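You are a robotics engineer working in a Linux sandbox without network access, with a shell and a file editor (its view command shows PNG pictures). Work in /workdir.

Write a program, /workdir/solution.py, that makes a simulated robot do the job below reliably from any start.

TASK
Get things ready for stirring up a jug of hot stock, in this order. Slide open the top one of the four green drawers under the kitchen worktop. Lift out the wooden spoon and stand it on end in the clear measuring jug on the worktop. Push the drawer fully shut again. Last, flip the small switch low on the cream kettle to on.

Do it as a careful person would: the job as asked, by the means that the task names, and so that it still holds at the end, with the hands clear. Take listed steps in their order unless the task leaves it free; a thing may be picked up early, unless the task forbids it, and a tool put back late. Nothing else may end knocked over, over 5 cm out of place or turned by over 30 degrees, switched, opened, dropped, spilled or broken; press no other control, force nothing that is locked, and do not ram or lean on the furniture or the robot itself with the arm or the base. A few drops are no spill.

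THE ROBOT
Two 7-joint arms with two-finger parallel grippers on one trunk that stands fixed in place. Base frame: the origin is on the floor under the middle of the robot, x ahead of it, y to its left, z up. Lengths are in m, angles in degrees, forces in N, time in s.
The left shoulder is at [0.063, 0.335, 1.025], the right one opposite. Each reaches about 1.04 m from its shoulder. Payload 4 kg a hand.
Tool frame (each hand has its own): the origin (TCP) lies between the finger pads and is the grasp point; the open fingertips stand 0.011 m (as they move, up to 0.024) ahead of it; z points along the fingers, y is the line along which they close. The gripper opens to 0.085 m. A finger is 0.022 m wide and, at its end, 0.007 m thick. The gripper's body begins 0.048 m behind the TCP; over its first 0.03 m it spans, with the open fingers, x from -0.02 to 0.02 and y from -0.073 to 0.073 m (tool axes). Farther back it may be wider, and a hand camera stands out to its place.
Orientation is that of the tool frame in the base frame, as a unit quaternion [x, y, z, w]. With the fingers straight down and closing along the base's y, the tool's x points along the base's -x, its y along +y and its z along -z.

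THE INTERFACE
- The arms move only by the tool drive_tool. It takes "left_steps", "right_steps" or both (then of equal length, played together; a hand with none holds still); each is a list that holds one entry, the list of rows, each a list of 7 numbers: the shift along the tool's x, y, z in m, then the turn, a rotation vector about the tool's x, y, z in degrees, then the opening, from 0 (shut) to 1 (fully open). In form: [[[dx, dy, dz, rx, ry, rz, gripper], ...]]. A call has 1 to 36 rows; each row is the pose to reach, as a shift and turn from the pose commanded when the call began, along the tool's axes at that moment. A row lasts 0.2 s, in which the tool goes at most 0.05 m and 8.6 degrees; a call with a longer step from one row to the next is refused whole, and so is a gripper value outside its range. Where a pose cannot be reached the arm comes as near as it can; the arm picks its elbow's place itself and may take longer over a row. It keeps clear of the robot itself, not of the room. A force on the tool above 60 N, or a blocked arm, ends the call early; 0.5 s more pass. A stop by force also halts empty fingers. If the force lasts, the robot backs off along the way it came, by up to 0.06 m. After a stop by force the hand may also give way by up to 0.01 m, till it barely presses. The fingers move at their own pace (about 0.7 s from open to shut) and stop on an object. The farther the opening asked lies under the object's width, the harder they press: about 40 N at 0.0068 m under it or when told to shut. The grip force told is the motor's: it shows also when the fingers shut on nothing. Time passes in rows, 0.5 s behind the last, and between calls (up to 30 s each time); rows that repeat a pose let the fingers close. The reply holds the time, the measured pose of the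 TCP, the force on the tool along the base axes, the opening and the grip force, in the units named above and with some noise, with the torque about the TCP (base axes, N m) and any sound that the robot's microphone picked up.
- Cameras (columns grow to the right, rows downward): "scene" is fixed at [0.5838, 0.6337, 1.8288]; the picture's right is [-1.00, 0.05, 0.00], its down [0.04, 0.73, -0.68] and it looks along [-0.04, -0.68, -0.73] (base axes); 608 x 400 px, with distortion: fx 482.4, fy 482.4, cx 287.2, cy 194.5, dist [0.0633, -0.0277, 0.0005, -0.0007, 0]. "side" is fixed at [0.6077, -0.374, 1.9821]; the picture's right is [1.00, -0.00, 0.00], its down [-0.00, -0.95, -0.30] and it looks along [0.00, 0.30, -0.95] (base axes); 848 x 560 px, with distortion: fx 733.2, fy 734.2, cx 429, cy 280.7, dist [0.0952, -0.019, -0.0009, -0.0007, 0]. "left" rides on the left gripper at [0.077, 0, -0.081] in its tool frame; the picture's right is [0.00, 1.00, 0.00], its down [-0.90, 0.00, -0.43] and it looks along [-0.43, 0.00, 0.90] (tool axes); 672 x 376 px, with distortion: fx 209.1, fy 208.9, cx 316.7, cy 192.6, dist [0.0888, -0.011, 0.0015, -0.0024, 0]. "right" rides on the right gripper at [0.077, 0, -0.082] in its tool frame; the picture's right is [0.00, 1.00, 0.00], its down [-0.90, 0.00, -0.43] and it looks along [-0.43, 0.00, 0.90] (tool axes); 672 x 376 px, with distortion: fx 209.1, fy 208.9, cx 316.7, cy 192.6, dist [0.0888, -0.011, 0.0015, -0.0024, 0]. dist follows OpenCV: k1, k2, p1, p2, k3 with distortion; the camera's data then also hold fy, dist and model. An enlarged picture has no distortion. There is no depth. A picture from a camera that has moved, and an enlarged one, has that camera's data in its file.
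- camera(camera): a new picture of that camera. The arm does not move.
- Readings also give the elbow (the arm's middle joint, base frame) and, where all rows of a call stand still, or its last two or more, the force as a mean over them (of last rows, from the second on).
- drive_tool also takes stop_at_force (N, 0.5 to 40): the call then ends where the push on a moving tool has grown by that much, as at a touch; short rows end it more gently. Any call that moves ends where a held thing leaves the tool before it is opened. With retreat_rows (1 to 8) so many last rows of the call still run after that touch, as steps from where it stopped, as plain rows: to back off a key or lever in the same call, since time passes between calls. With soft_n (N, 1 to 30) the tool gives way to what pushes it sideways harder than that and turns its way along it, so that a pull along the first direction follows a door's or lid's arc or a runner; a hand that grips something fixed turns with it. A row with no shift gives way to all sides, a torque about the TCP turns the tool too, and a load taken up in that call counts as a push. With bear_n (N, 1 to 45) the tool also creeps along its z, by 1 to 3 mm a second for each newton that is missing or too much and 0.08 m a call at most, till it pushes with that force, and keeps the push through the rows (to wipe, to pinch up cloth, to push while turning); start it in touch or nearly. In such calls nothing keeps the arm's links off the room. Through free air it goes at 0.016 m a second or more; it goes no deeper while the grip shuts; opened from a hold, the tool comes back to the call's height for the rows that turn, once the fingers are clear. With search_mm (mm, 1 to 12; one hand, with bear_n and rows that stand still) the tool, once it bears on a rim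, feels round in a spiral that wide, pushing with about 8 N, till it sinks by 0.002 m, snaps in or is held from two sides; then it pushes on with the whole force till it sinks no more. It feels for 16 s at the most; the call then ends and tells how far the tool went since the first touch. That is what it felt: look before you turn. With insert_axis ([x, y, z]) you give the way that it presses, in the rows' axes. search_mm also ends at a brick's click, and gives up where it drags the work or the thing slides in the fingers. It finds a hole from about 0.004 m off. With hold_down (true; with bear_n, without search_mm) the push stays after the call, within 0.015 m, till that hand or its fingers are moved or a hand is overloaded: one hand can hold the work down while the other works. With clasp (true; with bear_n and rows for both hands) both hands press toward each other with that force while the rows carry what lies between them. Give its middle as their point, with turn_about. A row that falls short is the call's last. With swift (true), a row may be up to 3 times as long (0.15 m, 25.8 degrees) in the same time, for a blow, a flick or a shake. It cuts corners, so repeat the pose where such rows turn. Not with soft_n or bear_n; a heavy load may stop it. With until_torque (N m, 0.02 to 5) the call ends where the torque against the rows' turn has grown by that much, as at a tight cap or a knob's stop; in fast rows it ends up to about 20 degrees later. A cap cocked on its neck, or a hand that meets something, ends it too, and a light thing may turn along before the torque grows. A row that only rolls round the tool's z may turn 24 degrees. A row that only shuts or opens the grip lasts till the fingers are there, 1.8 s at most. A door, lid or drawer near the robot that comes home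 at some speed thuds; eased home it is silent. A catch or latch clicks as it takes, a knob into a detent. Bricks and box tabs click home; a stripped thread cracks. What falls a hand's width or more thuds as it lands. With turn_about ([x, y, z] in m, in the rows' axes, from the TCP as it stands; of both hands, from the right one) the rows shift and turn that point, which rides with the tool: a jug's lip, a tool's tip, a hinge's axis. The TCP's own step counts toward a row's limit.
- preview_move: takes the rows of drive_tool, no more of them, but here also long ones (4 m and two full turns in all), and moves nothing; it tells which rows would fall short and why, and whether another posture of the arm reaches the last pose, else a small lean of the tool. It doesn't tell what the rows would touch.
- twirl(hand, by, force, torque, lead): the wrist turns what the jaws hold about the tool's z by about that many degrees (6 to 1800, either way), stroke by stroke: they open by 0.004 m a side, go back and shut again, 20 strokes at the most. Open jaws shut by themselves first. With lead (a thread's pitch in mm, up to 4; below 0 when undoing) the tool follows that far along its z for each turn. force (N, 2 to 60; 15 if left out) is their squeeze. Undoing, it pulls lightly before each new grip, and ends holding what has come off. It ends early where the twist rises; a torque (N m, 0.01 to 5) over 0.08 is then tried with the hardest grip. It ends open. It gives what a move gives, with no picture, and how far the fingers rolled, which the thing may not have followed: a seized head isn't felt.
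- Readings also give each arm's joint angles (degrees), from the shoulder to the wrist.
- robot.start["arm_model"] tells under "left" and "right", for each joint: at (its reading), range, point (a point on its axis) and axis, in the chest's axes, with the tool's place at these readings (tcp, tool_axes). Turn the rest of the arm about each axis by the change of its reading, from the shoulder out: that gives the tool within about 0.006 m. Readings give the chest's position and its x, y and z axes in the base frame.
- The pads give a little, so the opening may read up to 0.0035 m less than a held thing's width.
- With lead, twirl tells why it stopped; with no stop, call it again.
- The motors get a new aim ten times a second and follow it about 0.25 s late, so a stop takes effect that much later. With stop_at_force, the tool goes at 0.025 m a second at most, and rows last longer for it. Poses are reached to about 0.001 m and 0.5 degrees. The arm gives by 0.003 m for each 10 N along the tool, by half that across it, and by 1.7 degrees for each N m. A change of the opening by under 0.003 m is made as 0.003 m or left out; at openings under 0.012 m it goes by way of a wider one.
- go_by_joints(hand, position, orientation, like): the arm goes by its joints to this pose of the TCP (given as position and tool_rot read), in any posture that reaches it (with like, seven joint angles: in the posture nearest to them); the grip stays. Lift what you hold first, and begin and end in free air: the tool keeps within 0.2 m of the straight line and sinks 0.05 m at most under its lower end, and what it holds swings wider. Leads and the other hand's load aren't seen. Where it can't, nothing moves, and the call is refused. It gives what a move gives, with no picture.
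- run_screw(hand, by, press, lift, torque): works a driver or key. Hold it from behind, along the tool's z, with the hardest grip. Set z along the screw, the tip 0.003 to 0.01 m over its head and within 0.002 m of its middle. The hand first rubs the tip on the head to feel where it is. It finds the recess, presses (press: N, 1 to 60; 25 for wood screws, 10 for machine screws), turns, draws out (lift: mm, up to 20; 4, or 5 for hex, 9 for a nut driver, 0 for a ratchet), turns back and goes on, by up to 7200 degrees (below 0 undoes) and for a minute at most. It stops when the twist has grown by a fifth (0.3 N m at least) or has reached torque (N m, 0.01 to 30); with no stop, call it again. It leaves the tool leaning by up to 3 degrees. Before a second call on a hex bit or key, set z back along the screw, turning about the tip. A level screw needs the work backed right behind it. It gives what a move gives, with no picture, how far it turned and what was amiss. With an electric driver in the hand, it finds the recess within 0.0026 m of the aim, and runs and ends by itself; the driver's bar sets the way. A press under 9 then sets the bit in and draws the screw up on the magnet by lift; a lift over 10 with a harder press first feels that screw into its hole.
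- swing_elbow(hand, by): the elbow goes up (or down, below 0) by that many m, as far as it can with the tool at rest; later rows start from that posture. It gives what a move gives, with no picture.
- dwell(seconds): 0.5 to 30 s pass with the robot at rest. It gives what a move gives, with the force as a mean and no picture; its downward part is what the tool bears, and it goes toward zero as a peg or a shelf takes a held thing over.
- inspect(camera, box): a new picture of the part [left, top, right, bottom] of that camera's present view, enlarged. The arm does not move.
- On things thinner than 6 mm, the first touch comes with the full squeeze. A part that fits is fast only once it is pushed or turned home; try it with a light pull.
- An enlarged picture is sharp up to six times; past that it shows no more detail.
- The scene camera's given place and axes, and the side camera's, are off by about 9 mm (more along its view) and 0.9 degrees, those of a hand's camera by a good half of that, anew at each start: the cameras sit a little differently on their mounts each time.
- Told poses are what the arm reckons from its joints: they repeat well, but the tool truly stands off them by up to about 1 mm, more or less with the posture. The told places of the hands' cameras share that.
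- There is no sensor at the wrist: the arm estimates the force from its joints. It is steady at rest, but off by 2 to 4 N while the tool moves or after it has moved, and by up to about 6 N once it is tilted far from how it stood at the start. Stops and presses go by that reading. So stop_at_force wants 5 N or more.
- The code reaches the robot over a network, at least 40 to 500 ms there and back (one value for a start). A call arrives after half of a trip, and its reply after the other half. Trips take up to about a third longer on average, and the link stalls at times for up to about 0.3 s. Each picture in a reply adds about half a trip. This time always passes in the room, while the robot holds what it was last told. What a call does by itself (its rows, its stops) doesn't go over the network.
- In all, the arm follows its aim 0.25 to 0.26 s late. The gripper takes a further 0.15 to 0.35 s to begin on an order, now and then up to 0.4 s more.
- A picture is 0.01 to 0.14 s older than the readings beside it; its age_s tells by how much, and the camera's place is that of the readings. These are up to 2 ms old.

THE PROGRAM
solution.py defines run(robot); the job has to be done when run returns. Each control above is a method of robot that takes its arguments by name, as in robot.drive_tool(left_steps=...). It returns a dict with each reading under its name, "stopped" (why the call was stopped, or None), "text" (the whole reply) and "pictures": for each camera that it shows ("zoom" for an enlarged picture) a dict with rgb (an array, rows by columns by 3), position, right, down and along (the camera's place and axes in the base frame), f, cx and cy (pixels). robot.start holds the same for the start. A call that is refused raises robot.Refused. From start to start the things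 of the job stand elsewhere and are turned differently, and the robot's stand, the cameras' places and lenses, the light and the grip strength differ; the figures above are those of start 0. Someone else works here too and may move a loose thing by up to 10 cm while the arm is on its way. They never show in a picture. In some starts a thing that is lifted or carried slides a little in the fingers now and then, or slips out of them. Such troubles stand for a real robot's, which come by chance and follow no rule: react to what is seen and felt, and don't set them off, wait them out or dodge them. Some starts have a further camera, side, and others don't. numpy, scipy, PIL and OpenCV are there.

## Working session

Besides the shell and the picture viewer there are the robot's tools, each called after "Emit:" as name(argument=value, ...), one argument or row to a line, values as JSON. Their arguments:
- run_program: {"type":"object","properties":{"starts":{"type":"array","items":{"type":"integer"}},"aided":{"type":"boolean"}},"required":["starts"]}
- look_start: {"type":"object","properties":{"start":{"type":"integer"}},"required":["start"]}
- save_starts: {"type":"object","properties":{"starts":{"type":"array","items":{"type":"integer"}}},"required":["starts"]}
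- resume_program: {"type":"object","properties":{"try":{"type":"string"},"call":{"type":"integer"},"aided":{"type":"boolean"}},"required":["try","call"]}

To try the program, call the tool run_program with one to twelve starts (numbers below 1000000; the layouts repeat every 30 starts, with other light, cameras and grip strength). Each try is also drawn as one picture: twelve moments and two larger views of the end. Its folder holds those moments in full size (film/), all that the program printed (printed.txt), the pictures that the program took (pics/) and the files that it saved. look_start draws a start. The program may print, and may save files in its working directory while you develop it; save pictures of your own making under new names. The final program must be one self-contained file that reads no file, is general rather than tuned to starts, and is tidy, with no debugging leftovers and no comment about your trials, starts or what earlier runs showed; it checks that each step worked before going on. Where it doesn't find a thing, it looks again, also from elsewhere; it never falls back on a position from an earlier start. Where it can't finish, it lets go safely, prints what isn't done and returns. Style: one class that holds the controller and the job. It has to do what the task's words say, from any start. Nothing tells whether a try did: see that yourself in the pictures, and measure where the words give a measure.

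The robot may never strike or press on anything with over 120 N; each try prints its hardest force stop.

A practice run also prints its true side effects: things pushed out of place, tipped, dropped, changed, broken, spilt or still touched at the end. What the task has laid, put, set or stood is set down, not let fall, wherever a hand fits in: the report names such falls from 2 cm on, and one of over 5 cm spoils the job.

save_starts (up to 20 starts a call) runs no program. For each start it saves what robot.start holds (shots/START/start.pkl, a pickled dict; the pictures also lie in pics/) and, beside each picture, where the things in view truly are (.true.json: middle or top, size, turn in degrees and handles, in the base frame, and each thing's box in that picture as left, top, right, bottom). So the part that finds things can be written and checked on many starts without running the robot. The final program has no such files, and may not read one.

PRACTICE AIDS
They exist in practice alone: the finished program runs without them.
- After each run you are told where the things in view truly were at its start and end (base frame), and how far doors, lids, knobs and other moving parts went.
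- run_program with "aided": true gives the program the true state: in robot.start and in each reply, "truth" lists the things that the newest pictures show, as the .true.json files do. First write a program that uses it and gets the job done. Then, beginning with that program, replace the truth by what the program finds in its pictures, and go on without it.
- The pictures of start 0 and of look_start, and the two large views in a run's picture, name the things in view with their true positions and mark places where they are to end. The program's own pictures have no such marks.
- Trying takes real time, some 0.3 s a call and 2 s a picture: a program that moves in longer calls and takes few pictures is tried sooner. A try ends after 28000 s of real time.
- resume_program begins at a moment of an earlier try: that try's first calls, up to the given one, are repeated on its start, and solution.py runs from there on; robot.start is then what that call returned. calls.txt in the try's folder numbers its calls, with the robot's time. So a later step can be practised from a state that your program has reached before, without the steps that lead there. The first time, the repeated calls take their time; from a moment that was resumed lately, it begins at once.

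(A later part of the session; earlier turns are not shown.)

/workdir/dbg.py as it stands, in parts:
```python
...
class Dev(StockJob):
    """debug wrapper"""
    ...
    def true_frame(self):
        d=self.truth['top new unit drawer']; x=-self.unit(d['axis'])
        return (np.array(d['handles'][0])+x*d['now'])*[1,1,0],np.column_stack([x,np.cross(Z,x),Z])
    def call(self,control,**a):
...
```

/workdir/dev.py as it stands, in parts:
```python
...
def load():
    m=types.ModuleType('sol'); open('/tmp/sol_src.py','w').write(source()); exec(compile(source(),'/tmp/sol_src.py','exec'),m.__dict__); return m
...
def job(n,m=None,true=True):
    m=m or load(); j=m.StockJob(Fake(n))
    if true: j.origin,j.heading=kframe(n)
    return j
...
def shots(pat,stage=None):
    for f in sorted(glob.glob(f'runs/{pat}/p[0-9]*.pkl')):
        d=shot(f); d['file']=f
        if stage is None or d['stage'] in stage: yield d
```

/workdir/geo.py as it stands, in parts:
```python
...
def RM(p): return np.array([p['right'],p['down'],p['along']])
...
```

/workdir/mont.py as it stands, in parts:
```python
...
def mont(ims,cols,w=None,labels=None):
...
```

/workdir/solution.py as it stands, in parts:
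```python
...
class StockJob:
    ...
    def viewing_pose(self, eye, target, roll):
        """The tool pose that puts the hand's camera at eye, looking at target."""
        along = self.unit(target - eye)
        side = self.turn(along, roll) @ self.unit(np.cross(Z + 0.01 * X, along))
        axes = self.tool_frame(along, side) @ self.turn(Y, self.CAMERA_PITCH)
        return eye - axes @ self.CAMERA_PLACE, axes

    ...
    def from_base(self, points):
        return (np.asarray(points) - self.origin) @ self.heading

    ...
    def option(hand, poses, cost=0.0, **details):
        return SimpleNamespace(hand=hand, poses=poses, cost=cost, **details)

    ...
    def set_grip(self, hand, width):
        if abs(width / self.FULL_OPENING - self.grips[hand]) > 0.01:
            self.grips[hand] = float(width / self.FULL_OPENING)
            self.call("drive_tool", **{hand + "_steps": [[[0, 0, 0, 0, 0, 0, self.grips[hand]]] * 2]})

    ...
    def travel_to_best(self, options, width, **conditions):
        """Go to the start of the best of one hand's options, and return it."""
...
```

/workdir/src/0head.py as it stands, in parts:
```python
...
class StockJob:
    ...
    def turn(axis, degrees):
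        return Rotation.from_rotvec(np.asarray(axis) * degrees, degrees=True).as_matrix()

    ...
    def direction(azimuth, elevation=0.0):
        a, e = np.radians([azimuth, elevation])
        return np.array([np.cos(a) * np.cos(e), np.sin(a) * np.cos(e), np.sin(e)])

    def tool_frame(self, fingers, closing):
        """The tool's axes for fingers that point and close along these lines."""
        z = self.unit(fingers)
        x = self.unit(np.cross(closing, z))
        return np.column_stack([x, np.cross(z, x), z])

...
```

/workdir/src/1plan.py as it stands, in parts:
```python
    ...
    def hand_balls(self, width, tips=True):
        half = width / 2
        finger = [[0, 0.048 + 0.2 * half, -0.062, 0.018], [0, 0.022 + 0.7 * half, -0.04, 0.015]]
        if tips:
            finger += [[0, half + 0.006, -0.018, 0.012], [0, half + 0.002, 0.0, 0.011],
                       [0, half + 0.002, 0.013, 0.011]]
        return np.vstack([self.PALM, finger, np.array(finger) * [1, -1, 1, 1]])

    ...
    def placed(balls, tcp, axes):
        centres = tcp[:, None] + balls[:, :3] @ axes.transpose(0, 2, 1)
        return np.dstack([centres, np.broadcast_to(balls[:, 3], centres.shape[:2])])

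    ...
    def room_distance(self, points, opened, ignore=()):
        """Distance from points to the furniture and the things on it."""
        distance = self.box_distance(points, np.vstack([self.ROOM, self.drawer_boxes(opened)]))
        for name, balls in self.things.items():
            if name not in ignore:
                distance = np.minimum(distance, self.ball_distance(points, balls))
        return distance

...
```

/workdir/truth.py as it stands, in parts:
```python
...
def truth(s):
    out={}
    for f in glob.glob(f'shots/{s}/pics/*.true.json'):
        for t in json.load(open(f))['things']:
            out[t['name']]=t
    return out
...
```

```bash
cd /workdir && cat src/0head.py src/1plan.py
```

```text
"""Fetch the wooden spoon from the top drawer, stand it in the measuring jug,
shut the drawer and switch the kettle on.

The job is laid out in a kitchen frame that is found in the pictures: its origin
lies on the floor under the top drawer's handle, X points into the cabinets, Y
along them to the left and Z up. Lengths are in metres, angles in degrees.
"""
from itertools import product
from types import SimpleNamespace

import cv2
import numpy as np
from scipy import ndimage
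from scipy.optimize import least_squares
from scipy.spatial.transform import Rotation

X, Y, Z = np.eye(3)
HANDS = ("left", "right")


class StockJob:
    """The controller of the two arms, the picture reading and the job."""

    # The furniture and the things of the job.
    WORKTOP = 0.91
    WORKTOP_EDGE = 0.007
    BAR_HEIGHT = 0.796
    BAR_LENGTH = 0.2
    DRAWER_FRONT = 0.03
    DRAWER_FLOOR = 0.759
    JUG_HEIGHT = 0.145
    JUG_RIM = 0.06
    JUG_FOOT = 0.047
    SPOON_LENGTH = 0.3

    # Keep-out boxes (low corner, high corner) in the kitchen frame.
    ROOM = np.array([
        [[0.007, -3.0, 0.87], [0.7, 1.2, 0.91]],     # worktop
        [[0.03, -3.0, 0.0], [0.7, 1.2, 0.87]],       # cabinets
        [[-0.06, -3.0, 0.0], [0.1, 1.2, 0.66]],      # lower handles and doors
        [[-0.06, 0.31, 0.0], [0.1, 1.2, 0.86]],      # appliance to the left
        [[-0.02, -3.0, 0.0], [0.1, -0.31, 0.86]],    # appliance to the right
        [[0.11, 0.04, 0.9], [0.7, 0.42, 1.11]],      # things left of the kettle
        [[0.03, 0.24, 0.9], [0.2, 0.42, 1.01]],
        [[-0.01, 0.41, 0.9], [0.7, 1.2, 1.19]],
        [[0.13, 0.44, 0.9], [0.7, 0.7, 1.29]],
        [[0.04, -3.0, 0.9], [0.7, -0.63, 1.02]],     # things right of the jug
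        [[0.3, -3.0, 0.9], [0.7, -0.5, 1.2]],
        [[0.58, -3.0, 0.0], [0.9, 1.2, 2.5]],        # wall
        [[0.25, -0.9, 1.38], [0.7, 1.2, 2.5]],       # wall cupboards
        [[-2.5, -3.0, 0.0], [-1.15, 1.2, 1.05]],     # bench across the aisle
    ])
    # The robot's shelf, mast and head in its base frame.
    TRUNK = np.array([
        [[-0.10, -0.46, 0.69], [0.17, 0.46, 0.74]],
        [[-0.08, -0.03, 0.0], [-0.02, 0.03, 1.42]],
        [[-0.13, -0.10, 1.40], [0.04, 0.10, 1.62]],
    ])
    # The hand behind its fingers as balls (x, y, z, radius) in the tool frame.
    PALM = np.array([
        [0, 0, -0.075, 0.034], [0, 0, -0.115, 0.042], [0, 0, -0.16, 0.043],
        [0, 0, -0.21, 0.043], [0, 0, -0.26, 0.047], [0.082, 0, -0.09, 0.024],
        [-0.046, 0, -0.095, 0.024], [0.055, 0.024, -0.145, 0.027],
        [0.055, -0.024, -0.145, 0.027],
    ])
    # The arm as balls: (from joint, to joint, share of the way, radius).
    LINKS = np.array(
        [[0, 1, -0.5, 0.05], [0, 1, 0.2, 0.055], [0, 1, 1.0, 0.075]]
        + [[1, 3, k / 6, 0.06] for k in range(1, 6)] + [[1, 3, 1.0, 0.07]]
        + [[3, 5, k / 5, 0.052] for k in range(1, 5)] + [[3, 5, 1.0, 0.06]])
    FULL_OPENING = 0.085
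    CAMERA_PLACE = np.array([0.077, 0.0, -0.081])
    CAMERA_PITCH = 25.5

    def __init__(self, robot):
        self.robot = robot
        self.readings = dict(robot.start)
        self.random = np.random.default_rng(1)
        self.origin, self.heading = np.zeros(3), np.eye(3)
        self.grips = {hand: 1.0 for hand in HANDS}
        self.loads = {hand: np.zeros((0, 4)) for hand in HANDS}
        self.parked = set()
        self.things = {}
        self.drawer = 0.0
        chest = np.array(robot.start["chest position"])
        self.arms = {}
        for hand in HANDS:
            model = robot.start["arm_model"][hand]
            axes = self.unit(model["axis"])
            self.arms[hand] = SimpleNamespace(
                at=np.array(model["at"]), limits=np.array(model["range"]).T, axes=axes,
                skews=np.array([np.cross(np.eye(3), axis) for axis in axes]),
                points=np.array(model["point"]) + chest, tcp=np.array(model["tcp"]) + chest,
                tool=np.array(model["tool_axes"]).T)

    # ------------------------------------------------------------ geometry

    @staticmethod
    def unit(vector):
        vector = np.asarray(vector, float)
        return vector / np.linalg.norm(vector, axis=-1, keepdims=True)

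    @staticmethod
    def turn(axis, degrees):
        return Rotation.from_rotvec(np.asarray(axis) * degrees, degrees=True).as_matrix()

    @staticmethod
    def direction(azimuth, elevation=0.0):
        a, e = np.radians([azimuth, elevation])
        return np.array([np.cos(a) * np.cos(e), np.sin(a) * np.cos(e), np.sin(e)])

    def tool_frame(self, fingers, closing):
        """The tool's axes for fingers that point and close along these lines."""
        z = self.unit(fingers)
        x = self.unit(np.cross(closing, z))
        return np.column_stack([x, np.cross(z, x), z])

    def viewing_pose(self, eye, target, roll):
        """The tool pose that puts the hand's camera at eye, looking at target."""
        along = self.unit(target - eye)
        side = self.turn(along, roll) @ self.unit(np.cross(Z + 0.01 * X, along))
        axes = self.tool_frame(along, side) @ self.turn(Y, self.CAMERA_PITCH)
        return eye - axes @ self.CAMERA_PLACE, axes

    @staticmethod
    def between(start, end, share):
        """The pose (or stack of poses) that far along the straight way."""
        swing = Rotation.from_matrix(end[1] @ np.swapaxes(start[1], -1, -2)).as_rotvec()
        return (start[0] + (end[0] - start[0]) * share,
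                Rotation.from_rotvec(swing * share).as_matrix() @ start[1])

    @staticmethod
    def steps_between(start, end, shift, angle):
        swing = Rotation.from_matrix(end[1] @ np.swapaxes(start[1], -1, -2)).magnitude()
        way = np.linalg.norm(end[0] - start[0], axis=-1)
        return max(1, int(np.ceil(max(np.max(way) / shift, np.degrees(np.max(swing)) / angle))))

    @staticmethod
    def rod(start, end, radius):
        """A rod as a row of balls."""
        count = int(np.linalg.norm(end - start) / max(radius, 0.015)) + 2
        return np.column_stack([np.linspace(start, end, count), np.full(count, radius)])

    @staticmethod
    def box_distance(points, boxes):
        """Signed distance from each point to the nearest of the boxes."""
        x, y, z = np.moveaxis(points, -1, 0).astype(np.float32)
        nearest = np.inf
        for low, high in np.asarray(boxes, np.float32):
            a, b, c = (np.maximum(lo - v, v - hi) for v, lo, hi in zip((x, y, z), low, high))
            outside = np.sqrt(np.maximum(a, 0) ** 2 + np.maximum(b, 0) ** 2 + np.maximum(c, 0) ** 2)
            nearest = np.minimum(nearest, outside + np.minimum(np.maximum(a, np.maximum(b, c)), 0))
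        return nearest

    @staticmethod
    def ball_distance(points, balls):
        """Distance from each point to the nearest of the balls."""
        squares = ((points ** 2).sum(-1)[..., None] + (balls[..., :3] ** 2).sum(-1)[..., None, :]
                   - 2 * points @ np.swapaxes(balls[..., :3], -1, -2))
        return (np.sqrt(np.maximum(squares, 0)) - balls[..., None, :, 3]).min(-1)

    def to_base(self, points):
        return points @ self.heading.T + self.origin

    def from_base(self, points):
        return (np.asarray(points) - self.origin) @ self.heading

    def shift_frame(self, offset, yaw):
        """Move the kitchen frame by an offset and a turn given in that frame."""
        self.origin = self.to_base(np.array([offset[0], offset[1], 0.0]))
        self.heading = self.heading @ self.turn(Z, yaw)

    # ------------------------------------------------------------ readings

    def call(self, control, **arguments):
        reply = getattr(self.robot, control)(**arguments)
        self.readings.update(reply)
        return reply

    def pose(self, hand):
        axes = Rotation.from_quat(self.readings[hand + "_tool_rot"]).as_matrix()
        return self.from_base(self.readings[hand + "_position"]), self.heading.T @ axes

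    def joints(self, hand):
        return np.array(self.readings[hand + "_joint angles"], float)

    def width(self, hand):
        return self.readings[hand + "_grip_width"]

    def force(self, hand):
        return np.array(self.readings[hand + "_contact_force"]) @ self.heading

    @staticmethod
    def other(hand):
        return HANDS[1 - HANDS.index(hand)]

    # ---------------------------------------------------------- kinematics

    def chain(self, hand, postures):
        """Tool poses, joint places and joint axes for a stack of postures."""
        arm = self.arms[hand]
        angles = np.radians(postures - arm.at)
        axes = np.broadcast_to(self.heading.T, (len(postures), 3, 3))
        place = np.broadcast_to(self.from_base(arm.points[0]), (len(postures), 3))
        places, lines = [], []
        for j, reach in enumerate(np.diff(np.vstack([arm.points, arm.tcp]), axis=0)):
            places.append(place)
            lines.append(axes @ arm.axes[j])
            angle, skew = angles[:, j, None, None], arm.skews[j]
            axes = axes @ (np.eye(3) + np.sin(angle) * skew + (1 - np.cos(angle)) * (skew @ skew))
            place = place + axes @ reach
        return place, axes @ arm.tool, np.stack(places, 1), np.stack(lines, 1)

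    def solve(self, hand, postures, goals, rounds):
        """Bring postures to their goal poses by least joint motion, as the arm does."""
        for remaining in range(rounds, -1, -1):
            tcp, axes, places, lines = self.chain(hand, postures)
            swing = np.cross(axes, goals[1], axis=1).sum(2) / 2
            facing = (axes * goals[1]).sum((1, 2)) > 1
            swing[~facing] /= np.linalg.norm(swing[~facing], axis=1, keepdims=True) + 1e-9
            error = np.hstack([goals[0] - tcp, swing])
            if not remaining:
                return postures, np.abs(error * [1, 1, 1, 0.2, 0.2, 0.2]).max(1) < 0.002
            jacobian = np.concatenate([np.cross(lines, tcp[:, None] - places), lines], 2)
            damping = 1e-4 + 0.03 * (error ** 2).sum(1)[:, None, None]
            system = jacobian.transpose(0, 2, 1) @ jacobian + damping * np.eye(6)
            step = np.degrees(jacobian @ np.linalg.solve(system, error[..., None]))[..., 0]
            postures = np.clip(postures + step, *self.arms[hand].limits)

    # ----------------------------------------------------------- clearance

    def hand_balls(self, width, tips=True):
        half = width / 2
        finger = [[0, 0.048 + 0.2 * half, -0.062, 0.018], [0, 0.022 + 0.7 * half, -0.04, 0.015]]
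        if tips:
            finger += [[0, half + 0.006, -0.018, 0.012], [0, half + 0.002, 0.0, 0.011],
                       [0, half + 0.002, 0.013, 0.011]]
        return np.vstack([self.PALM, finger, np.array(finger) * [1, -1, 1, 1]])

    def arm_balls(self, places):
        first, second, share, radius = self.LINKS.T
        start, end = places[:, first.astype(int)], places[:, second.astype(int)]
        centres = start + (end - start) * share[:, None]
        return np.dstack([centres, np.broadcast_to(radius, centres.shape[:2])])

    @staticmethod
    def placed(balls, tcp, axes):
        centres = tcp[:, None] + balls[:, :3] @ axes.transpose(0, 2, 1)
        return np.dstack([centres, np.broadcast_to(balls[:, 3], centres.shape[:2])])

    def robot_balls(self, hand):
        """One arm, its hand and its load as they stand now."""
        tcp, axes, places, _ = self.chain(hand, self.joints(hand)[None])
        carried = np.vstack([self.hand_balls(self.width(hand)), self.loads[hand]])
        return np.vstack([self.arm_balls(places)[0], self.placed(carried, tcp, axes)[0]])

    def drawer_boxes(self, opened):
        boxes = np.array([
            [[-0.007, -0.1, 0.79], [0.03, 0.1, 0.802]],      # handle
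            [[0.03, -0.3, 0.725], [0.048, 0.3, 0.866]],      # front
            [[0.048, -0.25, 0.72], [0.064, 0.25, 0.83]],
            [[0.048, -0.25, 0.72], [0.55, -0.232, 0.83]],    # sides
            [[0.048, 0.232, 0.72], [0.55, 0.25, 0.83]],
            [[0.048, -0.25, 0.72], [0.55, 0.25, self.DRAWER_FLOOR]],
        ])
        return boxes - opened * X

    def room_distance(self, points, opened, ignore=()):
        """Distance from points to the furniture and the things on it."""
        distance = self.box_distance(points, np.vstack([self.ROOM, self.drawer_boxes(opened)]))
        for name, balls in self.things.items():
            if name not in ignore:
                distance = np.minimum(distance, self.ball_distance(points, balls))
        return distance

    def clearance(self, hand, postures, carried, opened, ignore=()):
        """How far each posture stays outside the safety margins, in metres."""
        tcp, axes, places, _ = self.chain(hand, postures)
        arm, tool = self.arm_balls(places), self.placed(carried, tcp, axes)
        balls = np.concatenate([arm[:, 3:], tool], 1)
        points, radii = balls[..., :3], balls[..., 3]
        margins = np.r_[np.full(arm.shape[1] - 3, 0.015), np.full(len(carried), 0.004)]
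        gaps = np.minimum(self.room_distance(points, opened, ignore) - margins,
                          self.box_distance(self.to_base(points), self.TRUNK) - 0.02)
        if self.other(hand) not in ignore:
            gaps = np.minimum(gaps, self.ball_distance(points, self.robot_balls(self.other(hand))) - 0.03)
        far = np.concatenate([arm[:, -1:], tool], 1)
        own = self.ball_distance(far[..., :3], arm[:, :7]) - far[..., 3] - 0.015
        return np.minimum((gaps - radii).min(1), own.min(1))

    # ------------------------------------------------------------ planning

    @staticmethod
    def option(hand, poses, cost=0.0, **details):
        return SimpleNamespace(hand=hand, poses=poses, cost=cost, **details)

    def rank(self, options, width, opened=None, touching=None, ignore=(), load=None, seeds=14):
        """Find postures in which the options' tool paths are clear; best first.

        opened gives the drawer's place at each pose of the path. From the pose
        numbered touching on, the fingertips and the load may meet things.
        """
        ranked = []
        for hand in HANDS:
            mine = [option for option in options if option.hand == hand]
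            if not mine:
                continue
            count = len(mine[0].poses)
            drawer = np.broadcast_to(self.drawer if opened is None else opened, count)
            free = np.vstack([self.hand_balls(width), self.loads[hand] if load is None else load])
            shapes = [free if touching is None or k < touching else self.hand_balls(width, False)
                      for k in range(count)]
            path = [(np.array([o.poses[k][0] for o in mine]), np.array([o.poses[k][1] for o in mine]))
                    for k in range(count)]
            usable = np.ones(len(mine), bool)
            shoulder = self.from_base(self.arms[hand].points[1])
            for pose, shape, place in zip(path, shapes, drawer):
                balls = self.placed(shape, *pose)
                usable &= (self.room_distance(balls[..., :3], place, ignore) - shape[:, 3]).min(1) > 0.004
                reach = np.linalg.norm(pose[0] - 0.31 * pose[1][:, :, 2] - shoulder, axis=1)
                usable &= (0.24 < reach) & (reach < 0.732)
            owner = np.repeat(np.flatnonzero(usable), seeds)
            if not len(owner):
                continue
            low, high = self.arms[hand].limits
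            postures = self.random.uniform(low * 0.8, high * 0.8, (len(owner), 7))
            postures[:, 3] = 80
            postures[::seeds] = self.joints(hand)
            postures[1::seeds] = self.joints(hand) + self.random.normal(0, 25, (usable.sum(), 7))
            first, gap, slack = None, np.full(len(owner), np.inf), np.full(len(owner), np.inf)
            for k in range(count):
                before = max(k - 1, 0)
                steps = self.steps_between(path[before], path[k], 0.03, 10)
                for share in np.arange(1, steps + 1) / steps:
                    goal = self.between(path[before], path[k], share)
                    moved, reached = self.solve(hand, postures, (goal[0][owner], goal[1][owner]),
                                                3 if k else 18)
                    if k:
                        reached &= np.abs(moved - postures).max(1) < 30
                    else:
                        first = moved
                    bent = np.minimum(moved[:, 3] - 8, np.minimum(moved - low, high - moved).min(1))
                    slack = np.minimum(slack, bent)
                    alive = reached & (slack > 4)
                    if alive.any():
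                        place = drawer[before] + (drawer[k] - drawer[before]) * share
                        gap[alive] = np.minimum(gap[alive], self.clearance(
                            hand, moved[alive], shapes[k], place, ignore))
                    alive &= gap > 0
                    owner, postures, first, gap, slack = (
                        values[alive] for values in (owner, moved, first, gap, slack))
                    if not len(owner):
                        break
                if not len(owner):
                    break
            travel = np.abs(first - self.joints(hand)) @ [1, 1, 1, 1, 0.6, 0.6, 0.4]
            costs = travel / 150 - np.minimum(gap, 0.03) * 60 - np.minimum(slack, 20) / 10
            ranked += [SimpleNamespace(**vars(mine[index]), posture=posture, total=cost + mine[index].cost)
                       for index, posture, cost in zip(owner, first, costs)]
        return sorted(ranked, key=lambda choice: choice.total)

    def route(self, hand, goal):
        """Postures that lead from the present one to the goal through free air."""
        start = self.joints(hand)
        carried = np.vstack([self.hand_balls(self.width(hand)), self.loads[hand]])
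        ends = np.array([start, goal])
        tight = np.minimum(self.clearance(hand, ends, carried, self.drawer), 0.012) - 0.001

        def passable(postures):
            """A tight start or goal may be left the way that widens the gap."""
            away = np.abs(postures[:, None] - ends).max(2)
            needed = np.minimum((tight + np.maximum(away - 4, 0) * 0.001).min(1), 0.012)
            return self.clearance(hand, postures, carried, self.drawer) > needed

        def clear(source, targets):
            """Whether the straight ways from one posture to others are free."""
            result = np.ones(len(targets), bool)
            steps = int(np.abs(targets - source).max() / 3) + 2
            shares = np.linspace(0, 1, steps)[1:]
            for batch in (shares[::-7], shares):
                ways = source + (targets[result, None] - source) * batch[:, None]
                result[result] = passable(ways.reshape(-1, 7)).reshape(len(ways), -1).all(1)
                if not result.any():
                    break
            return result

        if clear(start, goal[None])[0]:
            return [goal]
        low, high = self.arms[hand].limits
        for spread in (15, 30, 45, 60):
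            vias = start + (goal - start) * self.random.uniform(0, 1, (250, 1))
            vias = np.clip(vias + self.random.normal(0, spread, vias.shape), low + 12, high - 12)
            vias = vias[passable(vias)]
            if not len(vias):
                continue
            length = np.linalg.norm(vias - start, axis=1) + np.linalg.norm(vias - goal, axis=1)
            vias = vias[np.argsort(length)[:100]]
            outward, inward = vias[clear(start, vias)], vias[clear(goal, vias)]
            for via in outward:
                if (inward == via).all(1).any():
                    return [via, goal]
            for via in outward[:12] if len(inward) else ():
                linked = clear(via, inward[:12])
                if linked.any():
                    return [via, inward[:12][linked][0], goal]
        return None

    # -------------------------------------------------------------- motion

    def drive(self, hand, poses, step=0.035, **conditions):
        """Move the tool straight through poses; tell why it stopped early, if it did."""
        trail = [self.pose(hand)]
        for pose in poses:
            last = trail[-1]
            steps = self.steps_between(last, pose, step, 6.5)
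            trail += [self.between(last, pose, k / steps) for k in range(1, steps + 1)]
        for begin in range(0, len(trail) - 1, 36):
            place, axes = trail[begin]
            rows = [[*((p - place) @ axes).tolist(),
                     *Rotation.from_matrix(axes.T @ a).as_rotvec(degrees=True).tolist(), self.grips[hand]]
                    for p, a in trail[begin + 1:begin + 37]]
            stopped = self.call("drive_tool", **{hand + "_steps": [rows]}, **conditions)["stopped"]
            if stopped:
                return stopped
        return None

    def shift(self, hand, offset, **conditions):
        place, axes = self.pose(hand)
        return self.drive(hand, [(place + offset, axes)], **conditions)

    def set_grip(self, hand, width):
        if abs(width / self.FULL_OPENING - self.grips[hand]) > 0.01:
            self.grips[hand] = float(width / self.FULL_OPENING)
            self.call("drive_tool", **{hand + "_steps": [[[0, 0, 0, 0, 0, 0, self.grips[hand]]] * 2]})

    def hop(self, hand, pose, posture):
        self.call("go_by_joints", hand=hand, position=self.to_base(pose[0]).tolist(),
                  orientation=Rotation.from_matrix(self.heading @ pose[1]).as_quat().tolist(),
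                  like=posture.tolist())
        return not self.readings["stopped"] and np.abs(self.joints(hand) - posture).max() < 15

    def travel(self, choice):
        """Take the arm to the first pose of a ranked choice, in its posture."""
        hand = choice.hand
        way = self.route(hand, choice.posture)
        if way is None:
            return False
        for end in way:
            start = self.joints(hand)
            hops = int((np.abs(end - start) / [40, 40, 50, 40, 70, 50, 100]).max()) + 1
            for k in range(1, hops + 1):
                posture = start + (end - start) * k / hops
                tcp, axes, _, _ = self.chain(hand, posture[None])
                pose = choice.poses[0] if end is way[-1] and k == hops else (tcp[0], axes[0])
                try:
                    if not self.hop(hand, pose, posture):
                        return False
                except self.robot.Refused:
                    return False
        return np.linalg.norm(self.pose(hand)[0] - choice.poses[0][0]) < 0.008

    def travel_to_best(self, options, width, **conditions):
        """Go to the start of the best of one hand's options, and return it."""
        for seeds in (14, 40):
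            tried = []
            for choice in self.rank(options, width, seeds=seeds, **conditions):
                if any(np.abs(choice.posture - posture).max() < 25 for posture in tried):
                    continue
                if not len(self.loads[choice.hand]):
                    self.set_grip(choice.hand, width)
                self.parked.discard(choice.hand)
                if self.travel(choice):
                    return choice
                tried.append(choice.posture)
                if len(tried) == 4:
                    break
        return None

    def park(self, hand):
        """Fold an empty arm away from the drawer and the jug."""
        if hand in self.parked or len(self.loads[hand]):
            return
        shoulder = self.from_base(self.arms[hand].points[1])
        work = np.array([[0, -0.3], [0, 0.2], [-0.3, 0], self.from_base([0.3, 0, 0])[:2]])
        options = []
        for azimuth, height, roll in product(range(0, 360, 20), (1.15, 1.3), (0, 90, 180, 270)):
            place = shoulder * [1, 1, 0] + 0.33 * self.direction(azimuth) + height * Z
            nearness = 0.62 - min(0.62, np.linalg.norm(work - place[:2], axis=1).min())
            axes = self.tool_frame(-Z, self.direction(azimuth + roll))
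            options.append(self.option(hand, [(place, axes)], 12 * nearness))
        if self.travel_to_best(options, self.width(hand)):
            self.parked.add(hand)

    def take_up(self, options, width, ignore=(), **conditions):
        """Pick the hand with the best option, clear the other away and go there."""
        best = {}
        for choice in self.rank(options, width, ignore=(*ignore, *HANDS), **conditions):
            best.setdefault(choice.hand, choice.total + (choice.hand in self.parked))
        for hand in sorted(HANDS, key=lambda hand: best.get(hand, np.inf)):
            mine = [option for option in options if option.hand == hand]
            if mine and (hand in best or self.rank(mine, width, ignore=(*ignore, *HANDS), seeds=40,
                                                   **conditions)):
                self.park(self.other(hand))
                choice = self.travel_to_best(mine, width, ignore=ignore, **conditions)
                if choice:
                    return choice
        return None
```

```bash
cd /workdir && cat dbg.py e3.py dev.py truth.py geo.py mont.py
```

```text
import pickle, time
class Dev(StockJob):
    """debug wrapper"""
    def __init__(self, robot):
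        super().__init__(robot); self.truth={}; self.n=0; self.note(robot.start)
    def log(self,*a):
        with open('log.txt','a') as f: print(*a,file=f)
    def note(self,rep):
        for t in rep.get('truth') or []: self.truth[t['name']]=t
    def true_frame(self):
        d=self.truth['top new unit drawer']; x=-self.unit(d['axis'])
        return (np.array(d['handles'][0])+x*d['now'])*[1,1,0],np.column_stack([x,np.cross(Z,x),Z])
    def call(self,control,**a):
        try: rep=super().call(control,**a)
        except self.robot.Refused as e:
            self.log('  REFUSED',control,str(e)[:200]); raise
        self.note(rep); self.n+=1
        h=a.get('hand') or ('left' if 'left_steps' in a else 'right' if 'right_steps' in a else None)
        if h and control!='preview_move':
            extra={k:v for k,v in a.items() if k in('stop_at_force','soft_n','bear_n')}
            snd=[l for l in rep['text'].split('\n') if not l.startswith(('t:','left','right','chest'))]
            dq=np.abs(self.joints(h)-a['like']).max().round() if 'like' in a else ''
            self.log(f"  #{self.n} t={rep['t']} {control[:5]} {h[0]} p={np.round(self.pose(h)[0],3)} F={np.round(self.force(h),1)} w={self.width(h)} q={np.round(self.joints(h)).astype(int).tolist()} {dq} {extra or ''} {rep['stopped'] or ''} {snd or ''}")
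        for name,pic in (rep.get('pictures') or {}).items():
            ok,jpg=cv2.imencode('.png',pic['rgb'])
            pickle.dump({'pic':{k:v for k,v in pic.items() if k!='rgb'},'png':jpg,'camera':a.get('camera'),'box':a.get('box'),'truth':rep.get('truth'),'origin':self.origin,'heading':self.heading,'drawer':self.drawer,'stage':getattr(self,'stage',''),
                'read':{k:v for k,v in self.readings.items() if k not in('text','truth','arm_model','pictures')}},open(f'p{self.n:03d}.pkl','wb'))
        return rep
    def bar_pose(self,opened,along,pitch,yaw,flip):
        closing=self.direction(0,90-pitch); ahead=self.direction(0,-pitch)
        return np.array([-opened,along,self.BAR_HEIGHT]),self.tool_frame(self.turn(closing,yaw)@ahead,flip*closing)
    def view(j,t,dist,azs,els,stage,box):
        opts=[j.option(hand,[j.viewing_pose(t-dist*j.direction(az,-el),t,roll)],abs(az-azs[0])/60+abs(el-els[0])/20) for hand,az,el,roll in product(HANDS,azs,els,range(0,360,45))]
        c=j.take_up(opts,.085); j.stage=stage
        if c: j.call('inspect',camera=c.hand,box=box)
        else: print('no view',stage)
    def survey(j):
        j.origin,j.heading=j.true_frame()
        j.things['kettle']=j.rod(np.array([.252,-.128,.95]),np.array([.252,-.128,1.08]),.085)
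        j.things['jug']=j.rod(np.array([.067,-.29,.95]),np.array([.067,-.29,1.02]),.08)
        ys=np.linspace(-.3,.3,61); dm=0
        for d in np.arange(0,.455,.005):
            P=np.column_stack([np.full(61,.03-d),ys,np.full(61,.72)])
            if j.box_distance(j.to_base(P),j.TRUNK).min()<0.0: break
            dm=d
        safe=dm; dm=min(.455,dm+.07)
        j.view(np.array([.15,-.22,.98]),.42,(0,-30,30),(55,45,35),'top1',[186,82,486,282])
        j.view(np.array([.1,-.28,.98]),.38,(70,100,-70,-100),(60,50,40),'top2',[186,82,486,282])
        j.view(np.array([0,0,.7]),.4,(0,-30,30),(20,35),'front',[156,62,476,302])
        while dm>.2:
            opts=[]
            for hand,pitch,end,yaw,dy,flip in product(HANDS,(15,30),(0,25),(-40,-20,0,20,40),(0,-20,20),(1,-1)):
                if abs(yaw+dy)>50: continue
                g=j.bar_pose(0,0,pitch,yaw,flip);e=j.bar_pose(dm,0,pitch+end,yaw+dy,flip)
                opts.append(j.option(hand,[(g[0]-0.08*g[1][:,2],g[1]),g,j.bar_pose(0.07,0,pitch,yaw,flip),e,(e[0]-0.04*e[1][:,2],e[1])],abs(yaw)/40+end/25+abs(dy)/20,tag=(pitch,end,yaw,dy,flip)))
            c=j.take_up(opts,0.04,opened=[0,0,0.07,dm,dm],touching=1)
            if c: break
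            dm-=.03
        h=c.hand; j.log(c.tag,c.total)
        j.stage='pregrip'; j.call('inspect',camera=h,box=[116,40,516,300])
        j.drive(h,c.poses[1:2],stop_at_force=10); j.set_grip(h,0)
        k=min(1,(safe-.07)/(dm-.07))
        j.drive(h,[c.poses[2],j.between(c.poses[2],c.poses[3],k)],step=0.02); st=None
        if k<1: st=j.drive(h,[c.poses[3]],step=.003,stop_at_force=10)
        got=-j.pose(h)[0][0]
        if st: j.shift(h,.005*X)
        j.drawer=-j.pose(h)[0][0]
        j.set_grip(h,0.04); j.shift(h,-.04*j.pose(h)[1][:,2])
        j.view(np.array([0.05-j.drawer/2,0,.76]),.42,(0,-60,60),(65,75,55),'inside',[116,62,516,322])
        j.view(np.array([0.05,0,.76]),.36,(0,-20,20),(35,42),'low',[116,62,516,322])
        t=j.truth.get('wooden spoon'); d=j.truth['top new unit drawer']['now']
        print('SPOON model %.3f plan %.3f got %.3f'%(safe,dm,got),bool(st),*((np.round(j.from_base(t['centre'])+d*X,3)[:2],round(t['yaw']-np.degrees(np.arctan2(j.heading[1,0],j.heading[0,0]))),np.round(j.from_base(t['handles'][0])+d*X,3)[:2]) if t else ()))
def run(robot): Dev(robot).survey()
"""offline helpers: build class from src, fake robot"""
import glob,numpy as np,types,time
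from scipy.spatial.transform import Rotation
from truth import truth,start
from geo import kframe
def source(): return ''.join(open(f).read() for f in sorted(glob.glob('src/[0-9]*.py')))
def load():
    m=types.ModuleType('sol'); open('/tmp/sol_src.py','w').write(source()); exec(compile(source(),'/tmp/sol_src.py','exec'),m.__dict__); return m
class Fake:
    class Refused(Exception): pass
    def __init__(s,n): s.start=start(n)
def job(n,m=None,true=True):
    m=m or load(); j=m.StockJob(Fake(n))
    if true: j.origin,j.heading=kframe(n)
    return j
def setq(j,h,q):
    tcp,ax,_,_=j.chain(h,np.array(q)[None]); j.readings[h+'_joint angles']=list(q); j.readings[h+'_position']=j.to_base(tcp[0]); j.readings[h+'_tool_rot']=Rotation.from_matrix(j.heading@ax[0]).as_quat()
def stands():
    seen={}
    for s in range(30): seen.setdefault(tuple(truth(s)['top new unit drawer']['handles'][0]),s)
    return list(seen.values())
import pickle,cv2
def shot(f):
    d=pickle.load(open(f,'rb')); d['pic']['rgb']=cv2.imdecode(d['png'],1); return d
def shots(pat,stage=None):
    for f in sorted(glob.glob(f'runs/{pat}/p[0-9]*.pkl')):
        d=shot(f); d['file']=f
        if stage is None or d['stage'] in stage: yield d
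import json,glob,pickle
def truth(s):
    out={}
    for f in glob.glob(f'shots/{s}/pics/*.true.json'):
        for t in json.load(open(f))['things']:
            out[t['name']]=t
    return out
def start(s): return pickle.load(open(f'shots/{s}/start.pkl','rb'))
if __name__=='__main__':
    for s in range(40):
        T=truth(s); S=start(s)
        d=T.get('top new unit drawer');j=T.get('measuring jug');k=T.get('kettle switch')
        print(s,'side' in S['pictures'],list(T.keys()) if len(T)!=3 else '', 'D',d['handles'][0],d['axis'],d['shut_open'],'J',j['centre'],j['yaw'],j['size'],'K',k['handles'][0],k['axis'],k['pivot'],k['shut_open'])
import numpy as np, cv2, pickle
from truth import *
def KM(p): return np.array([[p['f'],0,p['cx']],[0,p.get('fy',p['f']),p['cy']],[0,0,1.]])
def RM(p): return np.array([p['right'],p['down'],p['along']])
def ray(p,uv):
    n=cv2.undistortPoints(np.array(uv,float).reshape(-1,1,2),KM(p),np.array(p.get('dist',np.zeros(5)),float)).reshape(-1,2)
    d=np.column_stack([n,np.ones(len(n))])@RM(p); return d/np.linalg.norm(d,axis=1,keepdims=True)
def onz(p,uv,z):
    d=ray(p,uv); return p['position']+d*((z-p['position'][2])/d[:,2])[:,None]
def proj(p,P):
    c=(np.array(P,float).reshape(-1,3)-p['position'])@RM(p).T
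    return cv2.projectPoints(c,np.zeros(3),np.zeros(3),KM(p),np.array(p.get('dist',np.zeros(5)),float))[0].reshape(-1,2)
def kframe(s):
    d=truth(s)['top new unit drawer']; X=-np.array(d['axis']);X/=np.linalg.norm(X); R=np.column_stack([X,np.cross([0,0,1],X),[0,0,1]])
    return np.array(d['handles'][0])*[1,1,0],R
def drawbox(im,p,lo,hi,O=np.zeros(3),R=np.eye(3),col=(0,255,255),sc=1):
    C=np.array([[x,y,z] for x in (lo[0],hi[0]) for y in (lo[1],hi[1]) for z in (lo[2],hi[2])])
    for i in range(8):
        for b in (1,2,4):
            if not i&b:
                P=np.linspace(C[i],C[i|b],30)@R.T+O
                c=(P-p['position'])@RM(p).T
                P=P[(c[:,2]>0.05)&(np.hypot(c[:,0],c[:,1])<2*c[:,2])]
                if len(P)>1: cv2.polylines(im,[np.int32((proj(p,P)+.5)*sc-.5)],False,col,1)
import cv2,numpy as np
def mont(ims,cols,w=None,labels=None):
    out=[]
    for i,im in enumerate(ims):
        if w: im=cv2.resize(im,(w,int(im.shape[0]*w/im.shape[1])),interpolation=cv2.INTER_AREA if w<im.shape[1] else cv2.INTER_CUBIC)
        im=im.copy()
        if labels is not None: cv2.putText(im,str(labels[i]),(4,16),0,0.55,(0,255,255),2)
        out.append(im)
    H=max(i.shape[0] for i in out);W=max(i.shape[1] for i in out)
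    rows=(len(out)+cols-1)//cols
    M=np.zeros((rows*H,cols*W,3),np.uint8)
    for k,im in enumerate(out):
        r,c=divmod(k,cols);M[r*H:r*H+im.shape[0],c*W:c*W+im.shape[1]]=im
    return M
```

```bash
cd /workdir && cat e4.py | head -60; ls runs v | head -120; python3 -c "
from truth import *
import json
for k,v in truth(0).items(): print(json.dumps(v))
"
```

```text
def run(robot):
    robot.start['arm_model']=robot.start.get('arm_model') or None
    import pickle
    rep=robot.start
    R=Rotation.from_quat(rep['left_tool_rot']).as_matrix()
    d=R.T@np.array([-.7071,-.7071,0])
    for i in range(5):
        rep=robot.drive_tool(left_steps=[[[*map(float,d*0.005*k),0,0,0,0] for k in range(1,9)]],stop_at_force=12)
        print(rep['left_position'],rep['left_contact_force'],rep['stopped'])
        if rep['stopped']: break
    robot.camera(camera='scene'); robot.inspect(camera='scene',box=[200,100,450,300])
runs:
003_start0
004_start0
005_start2
005_start5
005_start9
006_start5
007_start5
008_start1
008_start18
008_start2
008_start20
008_start26
008_start27
008_start29
008_start3
008_start9

v:
a.png
b.png
{"name": "top new unit drawer", "centre": [0.975, 0.095, 0.778], "handles": [[0.73, 0.095, 0.796]], "moves": "slides", "axis": [-1.0, 0.0, 0.0], "now": 0.0, "shut_open": [0.0, 0.475], "box": [233, 246, 394, 270]}
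{"name": "measuring jug", "centre": [0.797, -0.18, 0.982], "size": [0.173, 0.12, 0.145], "yaw": 90.0, "tilt": 0, "foot_top_z": [0.91, 1.055], "handles": [[0.797, -0.1, 0.99]], "box": [182, 309, 227, 371]}
{"name": "kettle switch", "centre": [0.91, -0.118, 0.948], "handles": [[0.907, -0.122, 0.952]], "moves": "turns", "axis": [0.77, -0.64, 0.0], "pivot": [0.935, -0.088, 0.948], "now": 0.0, "shut_open": [0.0, 14.0], "box": [217, 336, 236, 349]}
```

View /workdir/start0/pics/000_scene.png

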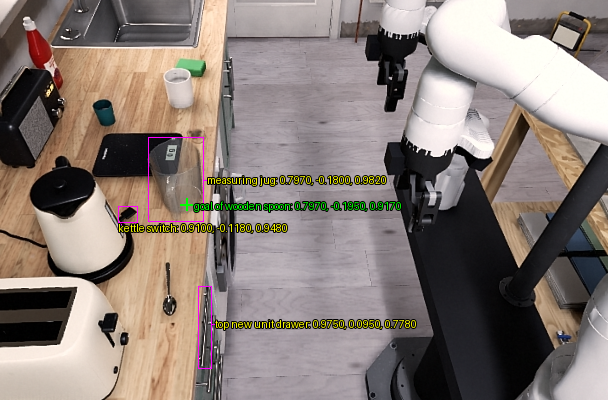

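```bash
cd /workdir && cat > feas.py <<'EOF'
from dev import *
from itertools import product
m=load(); X,Y,Z=np.eye(3)
def pinch(j,point,along,tilt,roll,flip):
    across=np.cross(Z,along); sw=j.turn(along,roll)
    ax=j.tool_frame(sw@(j.turn(across,-tilt)@-Z),flip*sw@across)
    low=.011*abs(ax[2,0])+.013*abs(ax[2,1])
    tip=point*[1,1,0]+along*.011*np.cos(np.radians(tilt))*tilt/45+(j.DRAWER_FLOOR+.001+low)*Z
    return tip-.0235*ax[:,2],ax
SP={2:(.337,-.095,-59,.2795),5:(.388,.091,-39,.27),9:(.308,.107,176,.26),18:(.335,.017,-177,.27),20:(.25,.034,12,.27),27:(.379,.017,12,.2795),29:(.41,.038,-19,.27),3:(.21,.088,60,.35),1:(.369,.005,-86,.45)}
for s,(x,y,yaw,d) in SP.items():
    j=job(s,m); d-=.006; j.drawer=d
    a=j.direction(yaw); end=np.array([x-d,y,.766])-.15*a
    res=[]
    for sp,t,r,p,f in product((.008,.012,.02,.04,.07,.1,.15,.2),(-45,-40,-30,-15,0,15,30,35,40,45),(-10,0,10),(-40,-30,-15,0,15,30,40),(1,-1)):
        P,ax=pinch(j,end+sp*a,j.turn(Z,p)@a,t,r,f)
        b=j.placed(j.hand_balls(.035,False),P[None],ax[None])[0]
        g=(j.room_distance(b[:,:3],d)-b[:,3]); 
        res.append((round(g.min(),4),sp,t,r,p,f,int(g.argmin())))
    res.sort(reverse=True)
    print(s,'end',end.round(3),'n>4mm',sum(r[0]>.004 for r in res),res[:4])
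EOF
python3 feas.py | sed 's/np.float64//g;s/np.float32//g'
```

```text
2 end [-0.014  0.034  0.766] n>4mm 133 [((0.0234), 0.008, 35, 10, 30, 1, 6), ((0.0216), 0.008, 35, 10, 40, 1, 6), ((0.0213), 0.012, 35, 10, 30, 1, 6), ((0.0199), 0.02, 40, 10, 40, 1, 5)]
5 end [0.007 0.185 0.766] n>4mm 0 [((0.0032), 0.02, 45, 10, 40, 1, 6), ((0.0002), 0.008, 40, 10, 40, 1, 9), ((-0.0007), 0.012, 40, 10, 40, 1, 6), ((-0.0009), 0.012, 45, 10, 40, 1, 9)]
9 end [0.204 0.097 0.766] n>4mm 33 [((0.0181), 0.2, -40, 10, 30, -1, 6), ((0.0173), 0.2, -40, -10, -15, -1, 6), ((0.016), 0.2, -40, -10, -30, -1, 9), ((0.0157), 0.2, -40, 10, 15, -1, 6)]
18 end [0.221 0.025 0.766] n>4mm 9 [((0.0089), 0.2, -45, 10, 30, -1, 5), ((0.0089), 0.2, -45, 10, 15, -1, 5), ((0.0089), 0.2, -45, -10, -30, -1, 5), ((0.0087), 0.2, -45, -10, -15, -1, 6)]
20 end [-0.161  0.003  0.766] n>4mm 759 [((0.0456), 0.07, 0, 0, 40, 1, 11), ((0.0429), 0.07, -15, -10, 40, 1, 11), ((0.0419), 0.1, 30, -10, 40, -1, 12), ((0.0418), 0.04, -30, -10, 30, 1, 2)]
27 end [-0.041 -0.014  0.766] n>4mm 463 [((0.0351), 0.008, 30, 10, -40, 1, 8), ((0.0348), 0.008, 30, -10, 15, 1, 7), ((0.0346), 0.008, 40, -10, 30, -1, 5), ((0.0343), 0.012, 30, 10, -40, 1, 6)]
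29 end [0.004 0.087 0.766] n>4mm 42 [((0.0107), 0.008, 40, 10, -15, 1, 6), ((0.01), 0.008, 40, -10, 40, 1, 6), ((0.0097), 0.008, 40, 10, 0, 1, 6), ((0.0089), 0.012, 45, 10, 15, 1, 5)]
3 end [-0.209 -0.042  0.766] n>4mm 2357 [((0.0502), 0.2, 15, 0, 30, 1, 10), ((0.0502), 0.2, 15, 0, 30, -1, 10), ((0.0502), 0.2, 15, 0, 15, 1, 10), ((0.0502), 0.2, 15, 0, 15, -1, 10)]
1 end [-0.085  0.155  0.766] n>4mm 1917 [((0.05), 0.07, 15, 0, 40, 1, 9), ((0.0481), 0.1, 15, 0, 40, 1, 9), ((0.0479), 0.008, -15, 0, -40, -1, 11), ((0.0477), 0.012, -15, 0, -40, -1, 11)]
```

```bash
cd /workdir && cat > e5.py <<'EOF'
    def survey(j):
        j.origin,j.heading=j.true_frame()
        j.set_grip('left',.03)
        P=j.from_base([.33,.22,1.12])
        for k,roll in enumerate((90,180,0)):
            ax=j.heading.T@j.tool_frame(-Z,j.direction(roll))
            c=j.travel_to_best([j.option('left',[(P,ax)])],.03)
            if not c: print('no',roll); continue
            if k==0:
                t=P+.09*Z
                opts=[j.option('right',[j.viewing_pose(t+j.heading.T@np.array([0,-d,0]),t,r)],-d) for d in (.4,.45,.5) for r in range(0,360,30)]
                print(bool(j.travel_to_best(opts,.085)))
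            j.stage='hand'; j.call('inspect',camera='right',box=[247,123,387,263])
def run(robot): Dev(robot).survey()
EOF
cat src/[0-9]*.py dbg.py e5.py > solution.py
```

```text
(no output)
```

Emit:
run_program(
  starts=[0],
  aided=true,
)

```text
start 0: the program ran to its end; ended at 36 s after 11 calls; force stops 0; side effects: none; picture: runs/009_start0/film.png
truly, at the start (base frame, m): top new unit drawer middle [0.975, 0.095, 0.778], slid to 0.0 (shut 0.0, open 0.475); measuring jug middle [0.797, -0.18, 0.982], turned 90.0 degrees; kettle switch middle [0.91, -0.118, 0.948], turned to 0.0 degrees (shut 0.0, open 14.0)
truly, at the end (base frame, m): top new unit drawer middle [0.975, 0.095, 0.778], slid to 0.0 (shut 0.0, open 0.475); measuring jug middle [0.797, -0.18, 0.982], turned 90.0 degrees; kettle switch middle [0.91, -0.118, 0.948], turned to 0.0 degrees (shut 0.0, open 14.0)
truly, parts that move: top new unit drawer slides from 0 (shut) to 475 (open) mm: 0 at the start, 0 to 0 on the way, 0 at the end; kettle switch turns from 0 (shut) to 14 (open) degrees: 0 at the start, 0 to 0 on the way, 0 at the end
True
```

```bash
cd /workdir && cat > t1.py <<'EOF'
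from dev import *; from geo import *; from mont import mont
m=load(); ims=[]
for k,d in enumerate(shots('009_start0')):
    p=d['pic']; im=p['rgb'][...,::-1].copy(); r=d['read']
    im=(255*(im/255.)**.55).astype(np.uint8)
    T=np.array(r['left_position']);R=Rotation.from_quat(r['left_tool_rot']).as_matrix()
    cam=(p['position']-T)@R; print(im.shape,cam.round(3))
    ax=0 if abs(cam[1])>abs(cam[0]) else 1
    # rectify on the plane through the tool axis
    u,v=np.meshgrid(np.arange(-.12,.12,.0004),np.arange(-.22,.05,.0004))
    P=np.zeros(u.shape+(3,));P[...,ax]=u;P[...,2]=v
    c=(P@R.T+T-p['position'])@RM(p).T
    out=cv2.remap(im,np.float32(c[...,0]/c[...,2]*p['f']+p['cx']),np.float32(c[...,1]/c[...,2]*p['f']+p['cy']),cv2.INTER_LINEAR)
    for g in np.arange(-.1,.11,.02):
        x=int((g+.12)/.0004); out[::4,x]=(0,255,255); cv2.putText(out,'%d'%round(g*1000),(x-10,670),0,.4,(0,0,255),1)
    for g in np.arange(-.2,.05,.02):
        y=int((g+.22)/.0004); out[y,::4]=(0,255,255); cv2.putText(out,'%d'%round(g*1000),(0,y),0,.4,(0,0,255),1)
    ims.append(out)
cv2.imwrite('v/a.png',mont(ims,3))
EOF
python3 t1.py
```

```text
(378, 672, 3) [-0.002 -0.451 -0.089]
(378, 672, 3) [ 0.451 -0.003 -0.087]
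(378, 672, 3) [-0.451  0.001 -0.09 ]
```

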